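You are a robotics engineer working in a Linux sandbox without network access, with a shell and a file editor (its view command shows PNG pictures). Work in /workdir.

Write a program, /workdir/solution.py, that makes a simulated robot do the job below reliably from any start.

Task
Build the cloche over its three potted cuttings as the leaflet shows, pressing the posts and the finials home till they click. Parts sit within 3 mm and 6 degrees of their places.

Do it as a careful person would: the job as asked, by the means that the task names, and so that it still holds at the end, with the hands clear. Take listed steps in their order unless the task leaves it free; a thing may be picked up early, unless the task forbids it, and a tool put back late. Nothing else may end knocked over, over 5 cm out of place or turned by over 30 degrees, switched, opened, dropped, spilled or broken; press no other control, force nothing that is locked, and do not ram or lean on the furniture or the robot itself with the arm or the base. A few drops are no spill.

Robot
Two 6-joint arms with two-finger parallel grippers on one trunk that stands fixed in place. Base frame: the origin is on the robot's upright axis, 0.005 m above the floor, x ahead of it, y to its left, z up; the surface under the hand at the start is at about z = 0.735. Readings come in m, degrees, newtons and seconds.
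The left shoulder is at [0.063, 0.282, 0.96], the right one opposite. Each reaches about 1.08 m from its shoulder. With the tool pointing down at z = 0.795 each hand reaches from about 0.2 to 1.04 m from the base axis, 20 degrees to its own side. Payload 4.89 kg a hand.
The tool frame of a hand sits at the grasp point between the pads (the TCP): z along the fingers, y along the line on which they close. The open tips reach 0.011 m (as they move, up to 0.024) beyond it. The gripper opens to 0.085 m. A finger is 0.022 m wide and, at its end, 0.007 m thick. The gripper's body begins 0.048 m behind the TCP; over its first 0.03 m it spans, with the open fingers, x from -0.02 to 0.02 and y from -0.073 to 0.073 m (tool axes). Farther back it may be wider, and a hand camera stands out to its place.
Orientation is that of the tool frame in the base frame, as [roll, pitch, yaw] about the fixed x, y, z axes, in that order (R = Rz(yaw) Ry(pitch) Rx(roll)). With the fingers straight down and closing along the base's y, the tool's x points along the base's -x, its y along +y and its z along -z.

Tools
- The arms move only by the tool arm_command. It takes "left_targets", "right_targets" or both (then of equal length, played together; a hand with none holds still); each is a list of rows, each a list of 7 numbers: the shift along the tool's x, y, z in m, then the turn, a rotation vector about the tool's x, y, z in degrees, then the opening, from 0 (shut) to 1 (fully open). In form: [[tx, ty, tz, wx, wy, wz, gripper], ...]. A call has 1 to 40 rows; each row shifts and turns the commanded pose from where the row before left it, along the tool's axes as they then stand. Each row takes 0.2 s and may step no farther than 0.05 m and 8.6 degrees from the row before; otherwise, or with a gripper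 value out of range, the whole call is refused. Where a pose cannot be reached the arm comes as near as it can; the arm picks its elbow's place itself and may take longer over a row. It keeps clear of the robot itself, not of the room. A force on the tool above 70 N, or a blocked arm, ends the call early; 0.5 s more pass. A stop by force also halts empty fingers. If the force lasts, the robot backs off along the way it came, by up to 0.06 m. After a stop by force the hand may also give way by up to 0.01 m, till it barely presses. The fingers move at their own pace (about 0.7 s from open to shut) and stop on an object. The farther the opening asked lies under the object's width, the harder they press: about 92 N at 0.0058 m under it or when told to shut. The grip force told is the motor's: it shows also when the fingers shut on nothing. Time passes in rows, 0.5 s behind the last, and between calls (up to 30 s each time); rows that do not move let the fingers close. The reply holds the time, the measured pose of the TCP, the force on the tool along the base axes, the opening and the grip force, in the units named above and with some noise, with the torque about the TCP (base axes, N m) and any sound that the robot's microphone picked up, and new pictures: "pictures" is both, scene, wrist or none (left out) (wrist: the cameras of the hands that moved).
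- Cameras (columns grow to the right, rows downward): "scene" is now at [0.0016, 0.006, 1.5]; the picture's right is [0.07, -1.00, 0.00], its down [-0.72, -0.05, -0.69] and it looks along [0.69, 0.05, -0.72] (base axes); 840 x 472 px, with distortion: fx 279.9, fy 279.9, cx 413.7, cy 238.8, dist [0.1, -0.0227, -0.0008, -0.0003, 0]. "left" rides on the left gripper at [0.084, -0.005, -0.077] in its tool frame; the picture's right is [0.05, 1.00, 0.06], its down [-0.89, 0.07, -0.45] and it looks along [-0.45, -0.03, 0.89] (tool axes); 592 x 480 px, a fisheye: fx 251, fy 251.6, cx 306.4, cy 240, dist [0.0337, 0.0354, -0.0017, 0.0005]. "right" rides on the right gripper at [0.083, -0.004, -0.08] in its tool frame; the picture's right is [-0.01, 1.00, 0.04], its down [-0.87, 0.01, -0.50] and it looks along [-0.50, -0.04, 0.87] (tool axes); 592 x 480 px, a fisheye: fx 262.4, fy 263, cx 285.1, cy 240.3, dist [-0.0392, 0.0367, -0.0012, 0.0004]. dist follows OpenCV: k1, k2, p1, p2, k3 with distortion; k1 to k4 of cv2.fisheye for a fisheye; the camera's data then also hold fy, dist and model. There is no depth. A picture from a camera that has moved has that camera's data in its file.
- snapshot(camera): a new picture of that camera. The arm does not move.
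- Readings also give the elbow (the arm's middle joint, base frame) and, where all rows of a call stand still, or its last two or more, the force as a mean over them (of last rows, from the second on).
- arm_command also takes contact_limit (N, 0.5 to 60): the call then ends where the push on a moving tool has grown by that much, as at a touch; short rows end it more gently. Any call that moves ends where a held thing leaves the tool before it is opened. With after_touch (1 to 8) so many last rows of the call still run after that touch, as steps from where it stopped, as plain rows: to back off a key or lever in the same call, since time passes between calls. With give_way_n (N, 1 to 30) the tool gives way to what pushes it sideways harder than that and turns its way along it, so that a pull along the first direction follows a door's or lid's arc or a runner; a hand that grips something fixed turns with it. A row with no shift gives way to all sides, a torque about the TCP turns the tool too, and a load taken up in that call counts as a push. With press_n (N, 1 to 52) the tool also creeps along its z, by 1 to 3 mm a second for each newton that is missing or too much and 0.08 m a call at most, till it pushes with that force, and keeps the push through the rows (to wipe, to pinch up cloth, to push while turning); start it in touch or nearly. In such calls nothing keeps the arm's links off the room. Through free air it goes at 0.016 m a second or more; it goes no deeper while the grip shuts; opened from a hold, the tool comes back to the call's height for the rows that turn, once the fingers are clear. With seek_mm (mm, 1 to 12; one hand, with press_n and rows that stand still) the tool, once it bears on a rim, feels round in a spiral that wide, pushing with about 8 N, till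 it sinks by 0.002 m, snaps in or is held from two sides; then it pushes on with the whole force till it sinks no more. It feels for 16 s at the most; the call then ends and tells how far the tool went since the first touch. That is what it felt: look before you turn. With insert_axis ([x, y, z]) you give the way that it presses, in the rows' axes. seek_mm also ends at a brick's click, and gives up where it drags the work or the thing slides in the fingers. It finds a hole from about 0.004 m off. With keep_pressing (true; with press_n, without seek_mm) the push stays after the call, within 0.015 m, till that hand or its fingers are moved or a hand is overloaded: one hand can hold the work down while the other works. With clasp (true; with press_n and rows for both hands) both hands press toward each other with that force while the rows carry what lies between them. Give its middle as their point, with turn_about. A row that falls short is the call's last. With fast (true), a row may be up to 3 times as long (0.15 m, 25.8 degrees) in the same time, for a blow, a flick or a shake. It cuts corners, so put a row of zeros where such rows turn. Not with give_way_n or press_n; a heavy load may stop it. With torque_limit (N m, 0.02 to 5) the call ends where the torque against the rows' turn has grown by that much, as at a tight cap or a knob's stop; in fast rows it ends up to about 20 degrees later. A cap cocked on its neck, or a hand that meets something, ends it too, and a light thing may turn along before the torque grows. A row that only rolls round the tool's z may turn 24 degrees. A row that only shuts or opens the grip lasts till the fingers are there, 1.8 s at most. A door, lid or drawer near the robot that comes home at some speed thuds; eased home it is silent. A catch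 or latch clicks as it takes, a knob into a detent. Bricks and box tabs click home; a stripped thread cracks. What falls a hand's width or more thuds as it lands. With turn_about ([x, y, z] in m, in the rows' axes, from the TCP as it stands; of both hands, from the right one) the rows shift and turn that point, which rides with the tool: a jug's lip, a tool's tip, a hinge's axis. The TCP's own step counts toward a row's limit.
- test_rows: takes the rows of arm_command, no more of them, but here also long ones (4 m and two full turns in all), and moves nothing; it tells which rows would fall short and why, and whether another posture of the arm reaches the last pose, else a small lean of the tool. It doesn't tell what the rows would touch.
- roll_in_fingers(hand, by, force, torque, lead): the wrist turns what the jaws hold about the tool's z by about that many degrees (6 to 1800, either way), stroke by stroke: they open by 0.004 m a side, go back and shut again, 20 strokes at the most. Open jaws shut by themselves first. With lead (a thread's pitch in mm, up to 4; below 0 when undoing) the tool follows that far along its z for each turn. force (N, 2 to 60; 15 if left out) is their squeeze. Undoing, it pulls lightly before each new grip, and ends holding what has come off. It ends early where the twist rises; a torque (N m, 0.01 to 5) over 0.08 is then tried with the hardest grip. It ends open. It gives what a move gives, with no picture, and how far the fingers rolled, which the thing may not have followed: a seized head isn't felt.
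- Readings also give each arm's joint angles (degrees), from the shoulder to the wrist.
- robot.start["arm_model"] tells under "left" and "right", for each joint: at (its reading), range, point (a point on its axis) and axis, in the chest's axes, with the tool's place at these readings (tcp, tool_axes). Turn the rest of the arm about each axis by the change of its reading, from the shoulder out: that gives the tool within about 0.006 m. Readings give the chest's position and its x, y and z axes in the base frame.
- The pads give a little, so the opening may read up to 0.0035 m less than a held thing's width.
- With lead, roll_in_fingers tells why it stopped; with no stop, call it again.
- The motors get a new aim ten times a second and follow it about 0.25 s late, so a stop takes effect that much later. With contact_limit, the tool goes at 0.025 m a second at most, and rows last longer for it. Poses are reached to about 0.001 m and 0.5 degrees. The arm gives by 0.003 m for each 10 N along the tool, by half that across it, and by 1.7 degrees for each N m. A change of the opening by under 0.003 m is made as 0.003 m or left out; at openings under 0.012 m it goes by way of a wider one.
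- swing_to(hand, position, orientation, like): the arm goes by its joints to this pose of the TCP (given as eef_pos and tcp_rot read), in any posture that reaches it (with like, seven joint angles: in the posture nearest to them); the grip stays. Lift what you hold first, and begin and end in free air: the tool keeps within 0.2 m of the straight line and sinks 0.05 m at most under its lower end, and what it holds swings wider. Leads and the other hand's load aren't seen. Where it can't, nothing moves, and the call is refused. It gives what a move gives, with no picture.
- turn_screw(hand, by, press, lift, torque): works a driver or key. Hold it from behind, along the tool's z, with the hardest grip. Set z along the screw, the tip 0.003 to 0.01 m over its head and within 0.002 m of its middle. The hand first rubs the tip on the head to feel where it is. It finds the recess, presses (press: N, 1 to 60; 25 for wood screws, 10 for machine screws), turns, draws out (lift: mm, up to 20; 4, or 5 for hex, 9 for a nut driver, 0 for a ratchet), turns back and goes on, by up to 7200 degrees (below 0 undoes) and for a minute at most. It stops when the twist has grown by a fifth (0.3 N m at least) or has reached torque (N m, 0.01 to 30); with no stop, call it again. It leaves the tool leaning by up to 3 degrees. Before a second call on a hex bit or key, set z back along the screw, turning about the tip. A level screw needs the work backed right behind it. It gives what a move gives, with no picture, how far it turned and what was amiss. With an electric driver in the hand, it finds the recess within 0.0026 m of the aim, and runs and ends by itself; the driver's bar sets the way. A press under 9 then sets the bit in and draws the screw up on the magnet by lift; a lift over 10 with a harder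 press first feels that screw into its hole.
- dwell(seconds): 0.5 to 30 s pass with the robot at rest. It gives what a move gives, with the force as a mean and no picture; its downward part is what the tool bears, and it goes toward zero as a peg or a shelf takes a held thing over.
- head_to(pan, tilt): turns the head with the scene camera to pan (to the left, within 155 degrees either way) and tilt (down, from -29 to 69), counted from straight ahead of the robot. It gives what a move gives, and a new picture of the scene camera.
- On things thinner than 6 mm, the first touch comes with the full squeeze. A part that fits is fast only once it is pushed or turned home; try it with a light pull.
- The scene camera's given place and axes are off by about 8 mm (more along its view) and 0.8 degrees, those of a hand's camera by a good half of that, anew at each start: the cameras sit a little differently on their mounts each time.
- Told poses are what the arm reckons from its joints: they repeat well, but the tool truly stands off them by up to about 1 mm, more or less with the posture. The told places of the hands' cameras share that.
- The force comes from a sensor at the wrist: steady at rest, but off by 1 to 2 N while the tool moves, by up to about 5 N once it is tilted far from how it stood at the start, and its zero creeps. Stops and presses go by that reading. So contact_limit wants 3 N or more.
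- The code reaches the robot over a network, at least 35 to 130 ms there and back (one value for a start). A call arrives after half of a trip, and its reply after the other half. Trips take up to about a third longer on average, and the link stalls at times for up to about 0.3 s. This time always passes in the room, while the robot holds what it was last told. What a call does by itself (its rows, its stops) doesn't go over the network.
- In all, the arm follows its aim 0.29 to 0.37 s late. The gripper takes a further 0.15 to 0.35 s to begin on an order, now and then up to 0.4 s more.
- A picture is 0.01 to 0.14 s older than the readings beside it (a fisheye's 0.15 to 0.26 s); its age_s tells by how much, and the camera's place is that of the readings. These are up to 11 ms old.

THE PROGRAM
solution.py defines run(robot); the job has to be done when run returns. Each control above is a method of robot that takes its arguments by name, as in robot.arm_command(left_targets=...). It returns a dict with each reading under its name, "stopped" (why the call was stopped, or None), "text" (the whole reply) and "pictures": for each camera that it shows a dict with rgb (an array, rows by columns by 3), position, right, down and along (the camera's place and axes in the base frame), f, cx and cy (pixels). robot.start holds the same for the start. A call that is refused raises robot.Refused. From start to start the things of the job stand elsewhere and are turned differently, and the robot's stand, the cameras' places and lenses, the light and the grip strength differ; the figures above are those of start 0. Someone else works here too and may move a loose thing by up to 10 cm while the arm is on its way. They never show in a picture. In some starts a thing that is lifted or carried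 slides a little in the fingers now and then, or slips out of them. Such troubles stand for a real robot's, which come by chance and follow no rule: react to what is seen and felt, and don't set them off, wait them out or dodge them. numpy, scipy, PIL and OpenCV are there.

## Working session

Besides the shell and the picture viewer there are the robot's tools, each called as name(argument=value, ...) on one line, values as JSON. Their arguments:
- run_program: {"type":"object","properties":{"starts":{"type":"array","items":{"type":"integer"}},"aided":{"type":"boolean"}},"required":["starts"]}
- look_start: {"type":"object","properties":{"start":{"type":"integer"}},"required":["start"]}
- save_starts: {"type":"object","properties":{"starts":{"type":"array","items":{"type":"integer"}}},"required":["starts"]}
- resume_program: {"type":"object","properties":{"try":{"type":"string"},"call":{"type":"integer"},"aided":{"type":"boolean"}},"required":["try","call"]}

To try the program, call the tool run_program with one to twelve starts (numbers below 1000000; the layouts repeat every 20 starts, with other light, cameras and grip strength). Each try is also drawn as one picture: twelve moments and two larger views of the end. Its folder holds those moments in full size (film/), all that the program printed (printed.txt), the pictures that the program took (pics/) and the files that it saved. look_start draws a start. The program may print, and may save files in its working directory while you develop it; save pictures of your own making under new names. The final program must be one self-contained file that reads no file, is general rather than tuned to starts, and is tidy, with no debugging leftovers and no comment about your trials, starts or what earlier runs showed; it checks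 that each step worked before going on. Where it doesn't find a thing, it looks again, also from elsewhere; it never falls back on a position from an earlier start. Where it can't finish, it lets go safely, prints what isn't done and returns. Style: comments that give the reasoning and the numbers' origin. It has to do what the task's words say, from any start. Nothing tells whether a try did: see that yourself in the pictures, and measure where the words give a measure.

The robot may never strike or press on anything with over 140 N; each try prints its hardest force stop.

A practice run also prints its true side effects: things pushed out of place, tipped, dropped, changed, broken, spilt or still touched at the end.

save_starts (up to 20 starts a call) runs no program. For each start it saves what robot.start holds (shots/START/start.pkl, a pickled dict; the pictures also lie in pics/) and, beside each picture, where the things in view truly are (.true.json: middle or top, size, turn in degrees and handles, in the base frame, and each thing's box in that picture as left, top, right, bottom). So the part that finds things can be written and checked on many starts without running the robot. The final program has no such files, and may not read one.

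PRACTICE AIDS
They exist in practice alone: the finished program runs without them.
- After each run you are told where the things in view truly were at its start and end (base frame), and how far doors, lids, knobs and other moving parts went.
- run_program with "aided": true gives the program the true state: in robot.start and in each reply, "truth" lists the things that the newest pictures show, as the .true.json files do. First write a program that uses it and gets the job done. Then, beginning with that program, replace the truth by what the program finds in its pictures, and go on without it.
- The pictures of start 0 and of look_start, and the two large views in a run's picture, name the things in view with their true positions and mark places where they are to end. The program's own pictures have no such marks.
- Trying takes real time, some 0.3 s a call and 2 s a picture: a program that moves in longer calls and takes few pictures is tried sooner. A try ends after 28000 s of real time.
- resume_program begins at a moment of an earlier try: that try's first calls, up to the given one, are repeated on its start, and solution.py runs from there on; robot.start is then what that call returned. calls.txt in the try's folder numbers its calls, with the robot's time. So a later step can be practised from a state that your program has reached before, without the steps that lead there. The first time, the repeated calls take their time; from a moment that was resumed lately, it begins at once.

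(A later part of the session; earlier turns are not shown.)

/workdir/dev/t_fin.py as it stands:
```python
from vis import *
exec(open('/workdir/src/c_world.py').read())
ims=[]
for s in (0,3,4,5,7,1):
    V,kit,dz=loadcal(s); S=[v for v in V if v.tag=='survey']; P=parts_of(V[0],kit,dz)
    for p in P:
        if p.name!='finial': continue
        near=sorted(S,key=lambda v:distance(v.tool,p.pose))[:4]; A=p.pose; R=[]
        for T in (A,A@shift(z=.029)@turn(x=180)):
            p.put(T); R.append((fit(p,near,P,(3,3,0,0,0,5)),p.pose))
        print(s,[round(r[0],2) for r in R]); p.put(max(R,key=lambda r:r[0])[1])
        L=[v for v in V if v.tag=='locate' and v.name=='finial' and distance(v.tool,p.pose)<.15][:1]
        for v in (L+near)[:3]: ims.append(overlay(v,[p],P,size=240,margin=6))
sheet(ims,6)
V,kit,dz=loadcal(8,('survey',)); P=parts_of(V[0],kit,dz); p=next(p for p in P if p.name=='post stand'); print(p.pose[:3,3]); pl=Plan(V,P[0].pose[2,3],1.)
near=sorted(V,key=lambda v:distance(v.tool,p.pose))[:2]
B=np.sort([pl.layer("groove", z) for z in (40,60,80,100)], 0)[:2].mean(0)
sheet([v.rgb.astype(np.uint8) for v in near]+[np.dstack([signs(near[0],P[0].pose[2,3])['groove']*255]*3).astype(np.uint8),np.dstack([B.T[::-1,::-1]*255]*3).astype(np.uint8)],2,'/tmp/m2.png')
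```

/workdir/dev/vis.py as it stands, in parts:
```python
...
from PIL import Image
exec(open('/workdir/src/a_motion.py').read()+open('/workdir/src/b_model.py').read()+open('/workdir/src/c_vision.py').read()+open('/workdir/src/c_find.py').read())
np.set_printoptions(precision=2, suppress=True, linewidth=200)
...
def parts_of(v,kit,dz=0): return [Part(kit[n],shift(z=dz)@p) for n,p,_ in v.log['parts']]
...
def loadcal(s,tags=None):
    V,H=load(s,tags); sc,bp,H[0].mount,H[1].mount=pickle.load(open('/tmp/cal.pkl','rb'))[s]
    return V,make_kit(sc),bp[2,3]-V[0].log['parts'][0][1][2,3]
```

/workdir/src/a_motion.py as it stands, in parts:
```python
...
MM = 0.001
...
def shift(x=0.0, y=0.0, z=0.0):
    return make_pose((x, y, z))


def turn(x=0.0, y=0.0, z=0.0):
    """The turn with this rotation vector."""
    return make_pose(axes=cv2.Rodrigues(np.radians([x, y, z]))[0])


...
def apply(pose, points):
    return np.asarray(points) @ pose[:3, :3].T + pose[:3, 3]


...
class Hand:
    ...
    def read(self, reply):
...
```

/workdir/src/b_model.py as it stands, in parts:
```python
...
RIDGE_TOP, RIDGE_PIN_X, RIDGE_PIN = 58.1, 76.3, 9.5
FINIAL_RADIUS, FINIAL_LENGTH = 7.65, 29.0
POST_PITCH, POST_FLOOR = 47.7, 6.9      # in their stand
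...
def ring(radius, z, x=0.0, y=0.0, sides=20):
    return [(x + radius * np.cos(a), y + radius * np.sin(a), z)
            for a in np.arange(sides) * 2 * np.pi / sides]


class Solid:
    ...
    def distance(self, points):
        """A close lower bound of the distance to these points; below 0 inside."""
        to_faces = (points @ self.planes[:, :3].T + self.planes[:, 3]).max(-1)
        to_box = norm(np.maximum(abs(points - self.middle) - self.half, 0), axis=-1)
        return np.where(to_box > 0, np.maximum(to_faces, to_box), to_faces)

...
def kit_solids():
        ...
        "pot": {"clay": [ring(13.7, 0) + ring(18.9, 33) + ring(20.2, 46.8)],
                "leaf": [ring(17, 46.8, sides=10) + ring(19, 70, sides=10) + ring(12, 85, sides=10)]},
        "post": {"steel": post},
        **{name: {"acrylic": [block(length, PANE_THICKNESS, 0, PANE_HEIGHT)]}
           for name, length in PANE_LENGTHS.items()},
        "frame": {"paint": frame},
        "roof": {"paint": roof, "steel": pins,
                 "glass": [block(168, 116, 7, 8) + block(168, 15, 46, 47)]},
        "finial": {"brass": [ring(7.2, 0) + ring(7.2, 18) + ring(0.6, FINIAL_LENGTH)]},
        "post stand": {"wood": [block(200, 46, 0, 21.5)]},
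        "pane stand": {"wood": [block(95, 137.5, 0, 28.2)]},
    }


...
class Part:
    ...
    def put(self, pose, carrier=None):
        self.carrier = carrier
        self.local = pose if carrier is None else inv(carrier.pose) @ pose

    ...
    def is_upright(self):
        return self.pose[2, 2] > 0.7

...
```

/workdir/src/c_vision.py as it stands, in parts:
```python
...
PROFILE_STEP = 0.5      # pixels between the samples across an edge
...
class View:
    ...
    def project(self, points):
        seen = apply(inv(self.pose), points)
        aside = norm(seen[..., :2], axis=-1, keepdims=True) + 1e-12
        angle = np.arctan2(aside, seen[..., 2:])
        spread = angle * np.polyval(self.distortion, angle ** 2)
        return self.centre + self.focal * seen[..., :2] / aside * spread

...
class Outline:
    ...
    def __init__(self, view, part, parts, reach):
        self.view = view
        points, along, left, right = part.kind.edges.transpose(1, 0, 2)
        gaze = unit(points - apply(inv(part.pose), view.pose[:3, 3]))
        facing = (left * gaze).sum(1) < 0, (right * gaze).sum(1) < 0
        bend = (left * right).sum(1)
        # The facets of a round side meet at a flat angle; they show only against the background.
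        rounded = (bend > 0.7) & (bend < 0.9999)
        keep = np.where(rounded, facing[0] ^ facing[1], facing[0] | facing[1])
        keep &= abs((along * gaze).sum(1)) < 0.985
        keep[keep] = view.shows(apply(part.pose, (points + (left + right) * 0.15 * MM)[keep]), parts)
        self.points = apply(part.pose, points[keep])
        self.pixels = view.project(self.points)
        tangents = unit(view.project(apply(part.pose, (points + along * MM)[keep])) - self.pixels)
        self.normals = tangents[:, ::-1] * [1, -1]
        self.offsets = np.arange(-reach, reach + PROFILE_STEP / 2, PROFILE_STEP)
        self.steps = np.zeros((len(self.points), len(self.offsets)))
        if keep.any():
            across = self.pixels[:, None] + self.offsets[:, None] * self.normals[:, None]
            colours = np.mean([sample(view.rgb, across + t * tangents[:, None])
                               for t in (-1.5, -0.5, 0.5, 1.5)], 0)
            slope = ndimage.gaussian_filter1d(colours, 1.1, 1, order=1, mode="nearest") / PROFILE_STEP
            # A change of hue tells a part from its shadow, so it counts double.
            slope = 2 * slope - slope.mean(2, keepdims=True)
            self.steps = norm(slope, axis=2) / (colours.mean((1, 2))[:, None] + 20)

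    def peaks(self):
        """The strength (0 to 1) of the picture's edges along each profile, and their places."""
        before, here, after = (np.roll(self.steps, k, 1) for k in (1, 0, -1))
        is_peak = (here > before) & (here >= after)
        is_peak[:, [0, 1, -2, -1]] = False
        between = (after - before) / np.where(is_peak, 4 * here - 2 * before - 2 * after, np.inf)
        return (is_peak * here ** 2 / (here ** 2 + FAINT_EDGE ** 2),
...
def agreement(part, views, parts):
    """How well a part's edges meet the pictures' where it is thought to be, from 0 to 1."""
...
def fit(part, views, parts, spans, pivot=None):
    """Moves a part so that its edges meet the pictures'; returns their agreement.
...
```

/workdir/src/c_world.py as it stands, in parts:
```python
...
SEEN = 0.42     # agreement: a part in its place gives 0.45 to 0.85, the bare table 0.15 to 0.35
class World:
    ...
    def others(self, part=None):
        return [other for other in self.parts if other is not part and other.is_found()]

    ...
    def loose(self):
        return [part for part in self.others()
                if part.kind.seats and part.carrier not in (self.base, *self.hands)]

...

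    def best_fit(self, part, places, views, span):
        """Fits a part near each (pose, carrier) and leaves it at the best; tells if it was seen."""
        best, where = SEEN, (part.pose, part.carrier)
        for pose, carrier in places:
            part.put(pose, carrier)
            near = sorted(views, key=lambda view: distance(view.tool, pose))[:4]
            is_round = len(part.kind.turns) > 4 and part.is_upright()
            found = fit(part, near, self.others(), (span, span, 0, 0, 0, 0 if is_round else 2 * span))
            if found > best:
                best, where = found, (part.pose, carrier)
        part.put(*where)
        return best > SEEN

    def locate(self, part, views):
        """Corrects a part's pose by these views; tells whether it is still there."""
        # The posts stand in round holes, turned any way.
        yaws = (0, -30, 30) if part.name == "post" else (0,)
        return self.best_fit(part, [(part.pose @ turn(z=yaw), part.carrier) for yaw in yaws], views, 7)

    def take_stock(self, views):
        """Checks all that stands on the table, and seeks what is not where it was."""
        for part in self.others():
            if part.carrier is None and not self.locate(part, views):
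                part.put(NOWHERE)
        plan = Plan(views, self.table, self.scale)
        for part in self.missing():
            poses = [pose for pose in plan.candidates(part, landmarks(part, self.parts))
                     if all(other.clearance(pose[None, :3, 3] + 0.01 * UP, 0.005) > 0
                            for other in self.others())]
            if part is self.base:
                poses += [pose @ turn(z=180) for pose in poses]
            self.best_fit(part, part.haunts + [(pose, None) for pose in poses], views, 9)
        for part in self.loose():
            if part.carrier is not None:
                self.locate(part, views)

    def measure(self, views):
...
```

View /tmp/m.png

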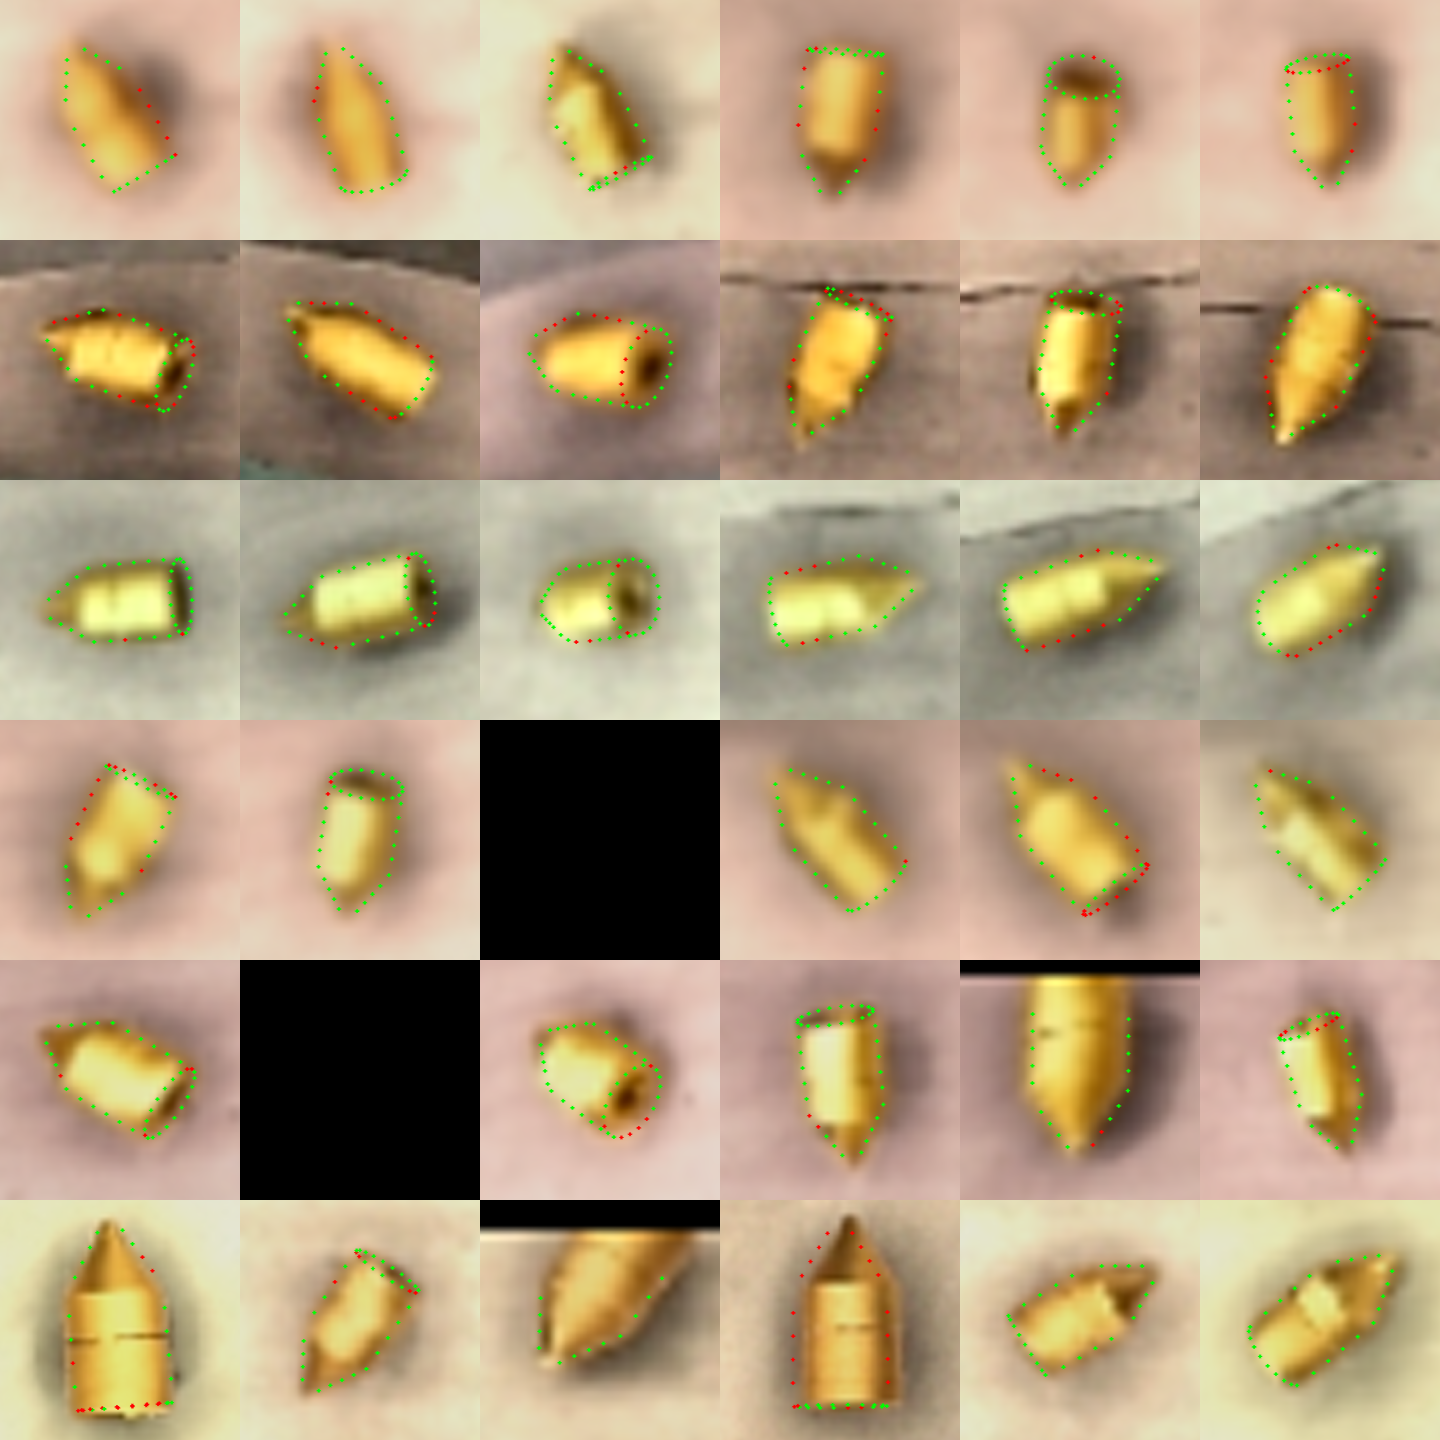

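View /tmp/m2.png

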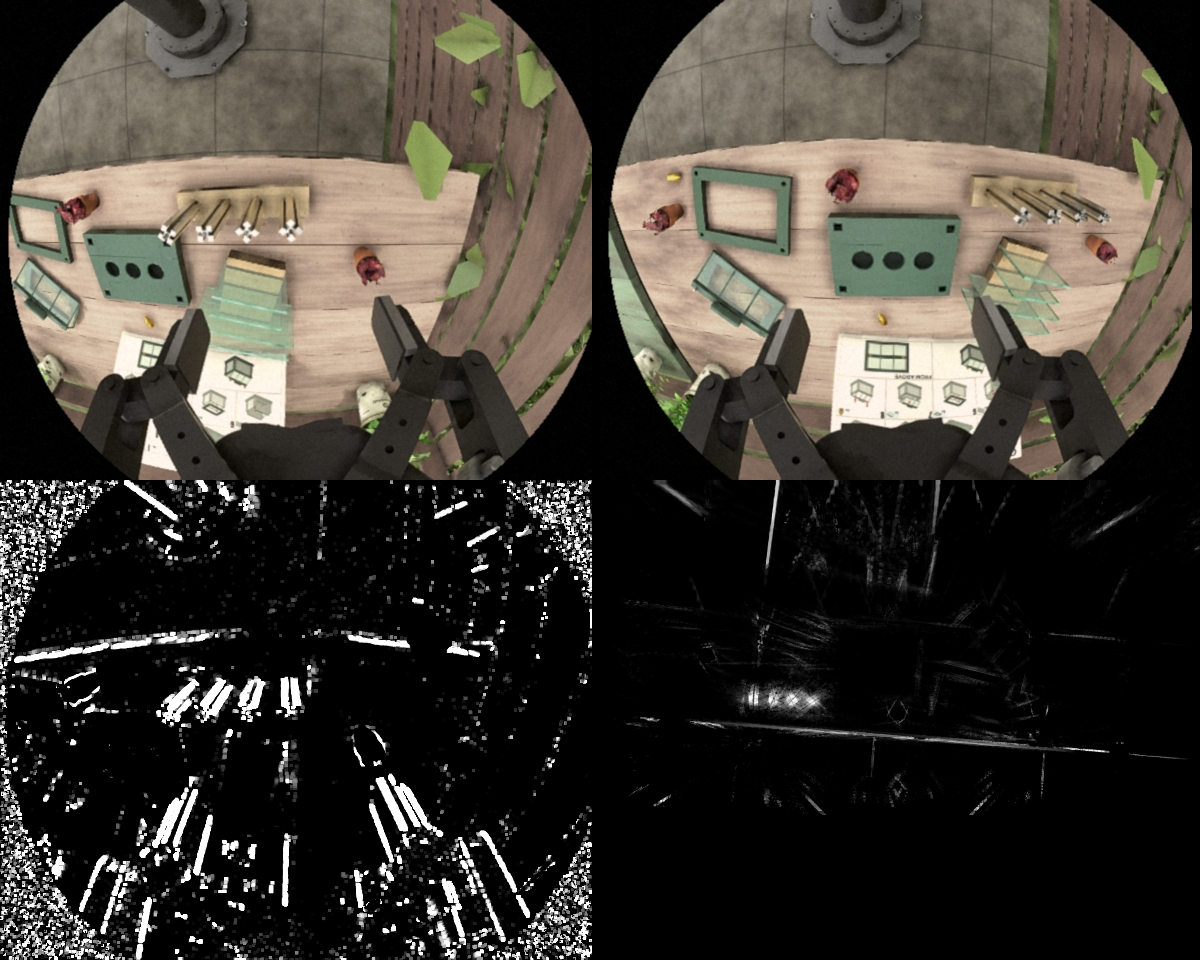

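```bash
cd /workdir && python - <<'E'
s=open('src/c_world.py').read()
a=s.index("    def best_fit"); b=s.index("    def take_stock")
s=s[:a]+'''    def best_fit(self, part, places, views, span):
        """Fits a part near each (pose, carrier) and leaves it at the best; tells if it was seen."""
        contents = [other for other in self.parts if other.carrier is part is not self.base]

        def state():
            return [(piece, piece.local, piece.carrier) for piece in [part] + contents]

        def restore(saved):
            for piece, piece.local, piece.carrier in saved:
                pass

        best, start = SEEN, state()
        winner = start
        for pose, carrier in places:
            restore(start)
            part.put(pose, carrier)
            near = sorted(views, key=lambda view: distance(view.tool, pose))[:4]
            is_round = len(part.kind.turns) > 4 and part.is_upright()
            fit(part, near, self.others(), (span, span, 0, 0, 0, 0 if is_round else 2 * span))
            for piece in contents:
                self.locate(piece, near)
            found = agreement(part, near, self.others())
            if found > best:
                best, winner = found, state()
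        restore(winner)
        return best > SEEN

    def locate(self, part, views):
        """Corrects a part's pose by these views; tells whether it is still there."""
        # The posts stand in round holes, turned any way; a finial's ends look alike from afar.
        yaws = (0, -30, 30) if part.name == "post" else (0,) if part.is_upright() else range(0, 360, 30)
        middle = shift(*part.middle())
        places = [(middle @ turn(z=yaw) @ inv(middle) @ part.pose, part.carrier) for yaw in yaws]
        return self.best_fit(part, places, views, 7)

'''+s[b:]
s=s.replace("""            for piece, piece.local, piece.carrier in saved:
                pass
""","""            for piece, local, carrier in saved:
                piece.local, piece.carrier = local, carrier
""")
s=s.replace("""            self.best_fit(part, part.haunts + [(pose, None) for pose in poses], views, 9)
        for part in self.loose():
            if part.carrier is not None:
                self.locate(part, views)
""","""            if self.best_fit(part, part.haunts + [(pose, None) for pose in poses], views, 9):
                self.locate(part, views)
""")
open('src/c_world.py','w').write(s)
s=open('src/c_vision.py').read()
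s=s.replace("""            slope = ndimage.gaussian_filter1d(colours, 1.1, 1, order=1, mode="nearest") / PROFILE_STEP
            # A change of hue tells a part from its shadow, so it counts double.
            slope = 2 * slope - slope.mean(2, keepdims=True)
            self.steps = norm(slope, axis=2) / (colours.mean((1, 2))[:, None] + 20)
""","""            slope = ndimage.gaussian_filter1d(colours, 1.1, 1, order=1, mode="nearest") / PROFILE_STEP
            if part.name == "finial":
                # Brass is full of highlights; its true rim is where it grows less yellow outwards.
                outward = view.project(apply(part.pose, (points + (left + right) * MM)[keep]))
                outward = np.sign(((outward - self.pixels) * self.normals).sum(1, keepdims=True))
                self.steps = np.maximum(outward * (slope / (colours + 60) @ [-0.5, -0.5, 1]), 0)
            else:
                # A change of hue tells a part from its shadow, so it counts double.
                slope = 2 * slope - slope.mean(2, keepdims=True)
                self.steps = norm(slope, axis=2) / (colours.mean((1, 2))[:, None] + 20)
""")
open('src/c_vision.py','w').write(s)
s=open('src/b_model.py').read()
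s=s.replace("ring(7.2, 0) + ring(7.2, 18) + ring(0.6, FINIAL_LENGTH)","ring(7.3, 0) + ring(7.3, 18.5) + ring(0.8, FINIAL_LENGTH)").replace("7.65, 29.0","7.65, 29.4")
open('src/b_model.py','w').write(s)
E
cd dev; export OMP_NUM_THREADS=1; sed -i '/^V,kit,dz=loadcal(8/,$d' t_fin.py; sed -i 's/round(r\[0\],2)/float(round(r[0],2))/' t_fin.py; python t_fin.py | tr '\n' ' '; echo;  python t_stock.py 0 > /tmp/f0.txt 2>&1 & python t_stock.py 1 >/tmp/f1.txt 2>&1; wait; cat /tmp/f0.txt /tmp/f1.txt | cut -d'|' -f1,5,10-
```

```text
0 [0.53, 0.35] 0 [0.36, 0.25] 3 [0.52, 0.38] 3 [0.56, 0.36] 4 [0.42, 0.48] 4 [0.17, 0.63] 5 [0.44, 0.33] 5 [0.54, 0.37] 7 [0.49, 0.5] 7 [0.53, 0.18] 1 [0.36, 0.5] 1 [0.26, 0.59] 
0|post 1,2 0.64/0.56|fial 999,2 0.00/0.43|pond 1,0 0.64/0.43|pand 1,0 0.61/0.39|27s
2|post 1,1 0.69/0.52|fial 1,0 0.44/0.36|pond 0,2 0.70/0.20|pand 1,0 0.67/0.42|26s
4|post 1,2 0.55/0.45|fial 9,1 0.47/0.43|pond 2,1 0.55/0.36|pand 1,0 0.58/0.36|30s
6|post 1,4 0.67/0.58|fial 999,0 0.00/0.38|pond 2,1 0.67/0.43|pand 0,0 0.61/0.38|25s
8|post 1,7 0.56/0.67|fial 2,5 0.50/0.40|pond 2,1 0.57/0.18|pand 1,0 0.55/0.35|27s
10|post 1,2 0.58/0.48|fial 1,3 0.51/0.48|pond 2,1 0.58/0.35|pand 1,0 0.57/0.35|30s
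1|post 1,1 0.74/0.56|fial 1,3 0.52/0.48|pond 2,2 0.73/0.40|pand 0,0 0.69/0.43|26s
3|post 2,4 0.53/0.53|fial 2,2 0.50/0.49|pond 2,3 0.55/0.38|pand 1,0 0.53/0.35|26s
5|post 1,3 0.57/0.54|fial 999,1 0.00/0.33|pond 1,1 0.58/0.36|pand 1,0 0.57/0.35|23s
7|post 1,4 0.57/0.55|fial 999,0 0.00/0.35|pond 1,0 0.63/0.36|pand 0,0 0.63/0.40|30s
9|post 1,1 0.59/0.46|fial 0,2 0.54/0.37|pond 1,0 0.60/0.34|pand 1,0 0.57/0.38|34s
11|post 1,2 0.68/0.52|fial 2,4 0.47/0.46|pond 1,1 0.69/0.42|pand 2,0 0.70/0.41|28s
```

```bash
cd /workdir/dev; export OMP_NUM_THREADS=1; cat > t_fin2.py <<'E'
import vis
from vis import *
src=open('/workdir/src/c_vision.py').read()
old="np.maximum(outward * (slope / (colours + 60) @ [-0.5, -0.5, 1]), 0)"
base="norm(2*slope-slope.mean(2,keepdims=True),axis=2)/(colours.mean((1,2))[:,None]+20)"
VAR={'plain':base,'hue3':old+'*3','blue':"np.maximum(outward*(slope@[0,0,1])/(colours.mean((1,2))[:,None]+20),0)*1.5",'mix':"np.maximum(outward*(slope@[-.4,0,1])/(colours.mean((1,2))[:,None]+20),0)*1.7",
 'gated':base+"*np.clip("+old+"/.04,0,1)"}
D=[]
for s in range(int(sys.argv[1]),12,2):
    V,kit,dz=loadcal(s,('survey',)); D.append((V,parts_of(V[0],kit,dz)))
for k,e in VAR.items():
    exec(src.replace(old,e),vis.__dict__); M=[]
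    for S,P in D:
      for p in P:
        if p.name!='finial': continue
        near=sorted(S,key=lambda v:distance(v.tool,p.pose))[:4]; A=p.pose; R=[]
        for T in (A,A@shift(z=.029)@turn(x=180)):
            p.put(T); R.append((vis.fit(p,near,P,(9,9,0,0,0,18)),distance(p.pose,T)*1e3))
        p.put(A); R.sort(); M.append([R[1][0],R[1][0]-R[0][0],R[1][1]])
    print(k,*np.array(M).T)
E
python t_fin2.py 0 > /tmp/f0.txt 2>&1 & python t_fin2.py 1 >/tmp/f1.txt 2>&1; wait; cat /tmp/f0.txt /tmp/f1.txt | sort
```

```text
blue [0.58 0.57 0.58 0.45 0.57 0.32 0.38 0.62 0.48 0.67 0.61 0.63] [0.12 0.06 0.01 0.03 0.02 0.03 0.   0.03 0.08 0.17 0.19 0.17] [0.63 6.79 5.55 0.64 0.53 2.44 6.4  0.81 1.25 1.41 1.72 1.26]
blue [0.58 0.59 0.48 0.44 0.39 0.54 0.47 0.46 0.55 0.56 0.59 0.5 ] [0.12 0.17 0.03 0.06 0.1  0.13 0.01 0.01 0.2  0.09 0.13 0.05] [2.01 0.28 1.21 2.79 1.34 0.44 0.7  4.12 0.8  0.92 1.67 1.94]
gated [0.68 0.76 0.52 0.63 0.65 0.6  0.65 0.7  0.72 0.67 0.69 0.71] [0.15 0.2  0.12 0.18 0.2  0.2  0.04 0.21 0.31 0.25 0.16 0.14] [1.28 0.32 1.38 0.48 0.72 0.58 7.58 1.77 0.62 0.61 1.1  0.97]
gated [0.7  0.65 0.65 0.68 0.65 0.63 0.59 0.72 0.54 0.74 0.69 0.71] [0.24 0.06 0.03 0.22 0.07 0.25 0.15 0.08 0.09 0.22 0.23 0.22] [0.6  0.98 1.14 1.46 0.27 0.92 0.34 0.98 2.24 0.72 0.86 0.37]
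hue3 [0.61 0.72 0.56 0.64 0.57 0.67 0.66 0.67 0.7  0.65 0.58 0.61] [0.1  0.19 0.03 0.11 0.07 0.14 0.06 0.16 0.21 0.15 0.1  0.12] [1.58 0.89 0.85 0.71 1.19 0.32 6.42 3.74 0.43 1.78 0.93 2.01]
hue3 [0.64 0.48 0.6  0.76 0.61 0.79 0.57 0.53 0.78 0.64 0.67 0.68] [0.15 0.01 0.02 0.24 0.02 0.23 0.02 0.05 0.24 0.18 0.2  0.21] [1.38 8.81 0.8  0.4  1.13 1.39 1.21 0.67 0.25 1.05 1.43 0.6 ]
mix [0.62 0.67 0.66 0.56 0.48 0.65 0.54 0.58 0.64 0.6  0.66 0.58] [0.12 0.19 0.1  0.12 0.1  0.19 0.04 0.18 0.22 0.15 0.17 0.1 ] [1.81 0.39 0.82 2.03 1.25 0.38 1.19 3.81 0.54 1.02 1.37 1.87]
mix [0.69 0.62 0.64 0.58 0.66 0.47 0.52 0.69 0.64 0.74 0.7  0.7 ] [0.15 0.06 0.03 0.16 0.06 0.08 0.   0.06 0.15 0.2  0.22 0.2 ] [0.75 7.04 1.8  0.35 0.78 1.09 1.24 0.95 0.85 1.05 1.39 1.04]
plain [0.72 0.67 0.65 0.62 0.68 0.57 0.62 0.76 0.51 0.73 0.7  0.71] [0.25 0.09 0.05 0.16 0.22 0.18 0.07 0.12 0.01 0.18 0.21 0.28] [0.54 0.9  1.28 1.38 0.33 0.94 0.28 0.93 8.17 0.72 0.87 0.36]
plain [0.73 0.8  0.53 0.66 0.68 0.63 0.73 0.74 0.72 0.68 0.73 0.74] [0.24 0.29 0.11 0.15 0.24 0.25 0.12 0.28 0.19 0.23 0.2  0.16] [1.48 0.53 4.47 0.35 0.46 0.58 0.74 1.24 0.54 0.37 1.11 0.94]
```

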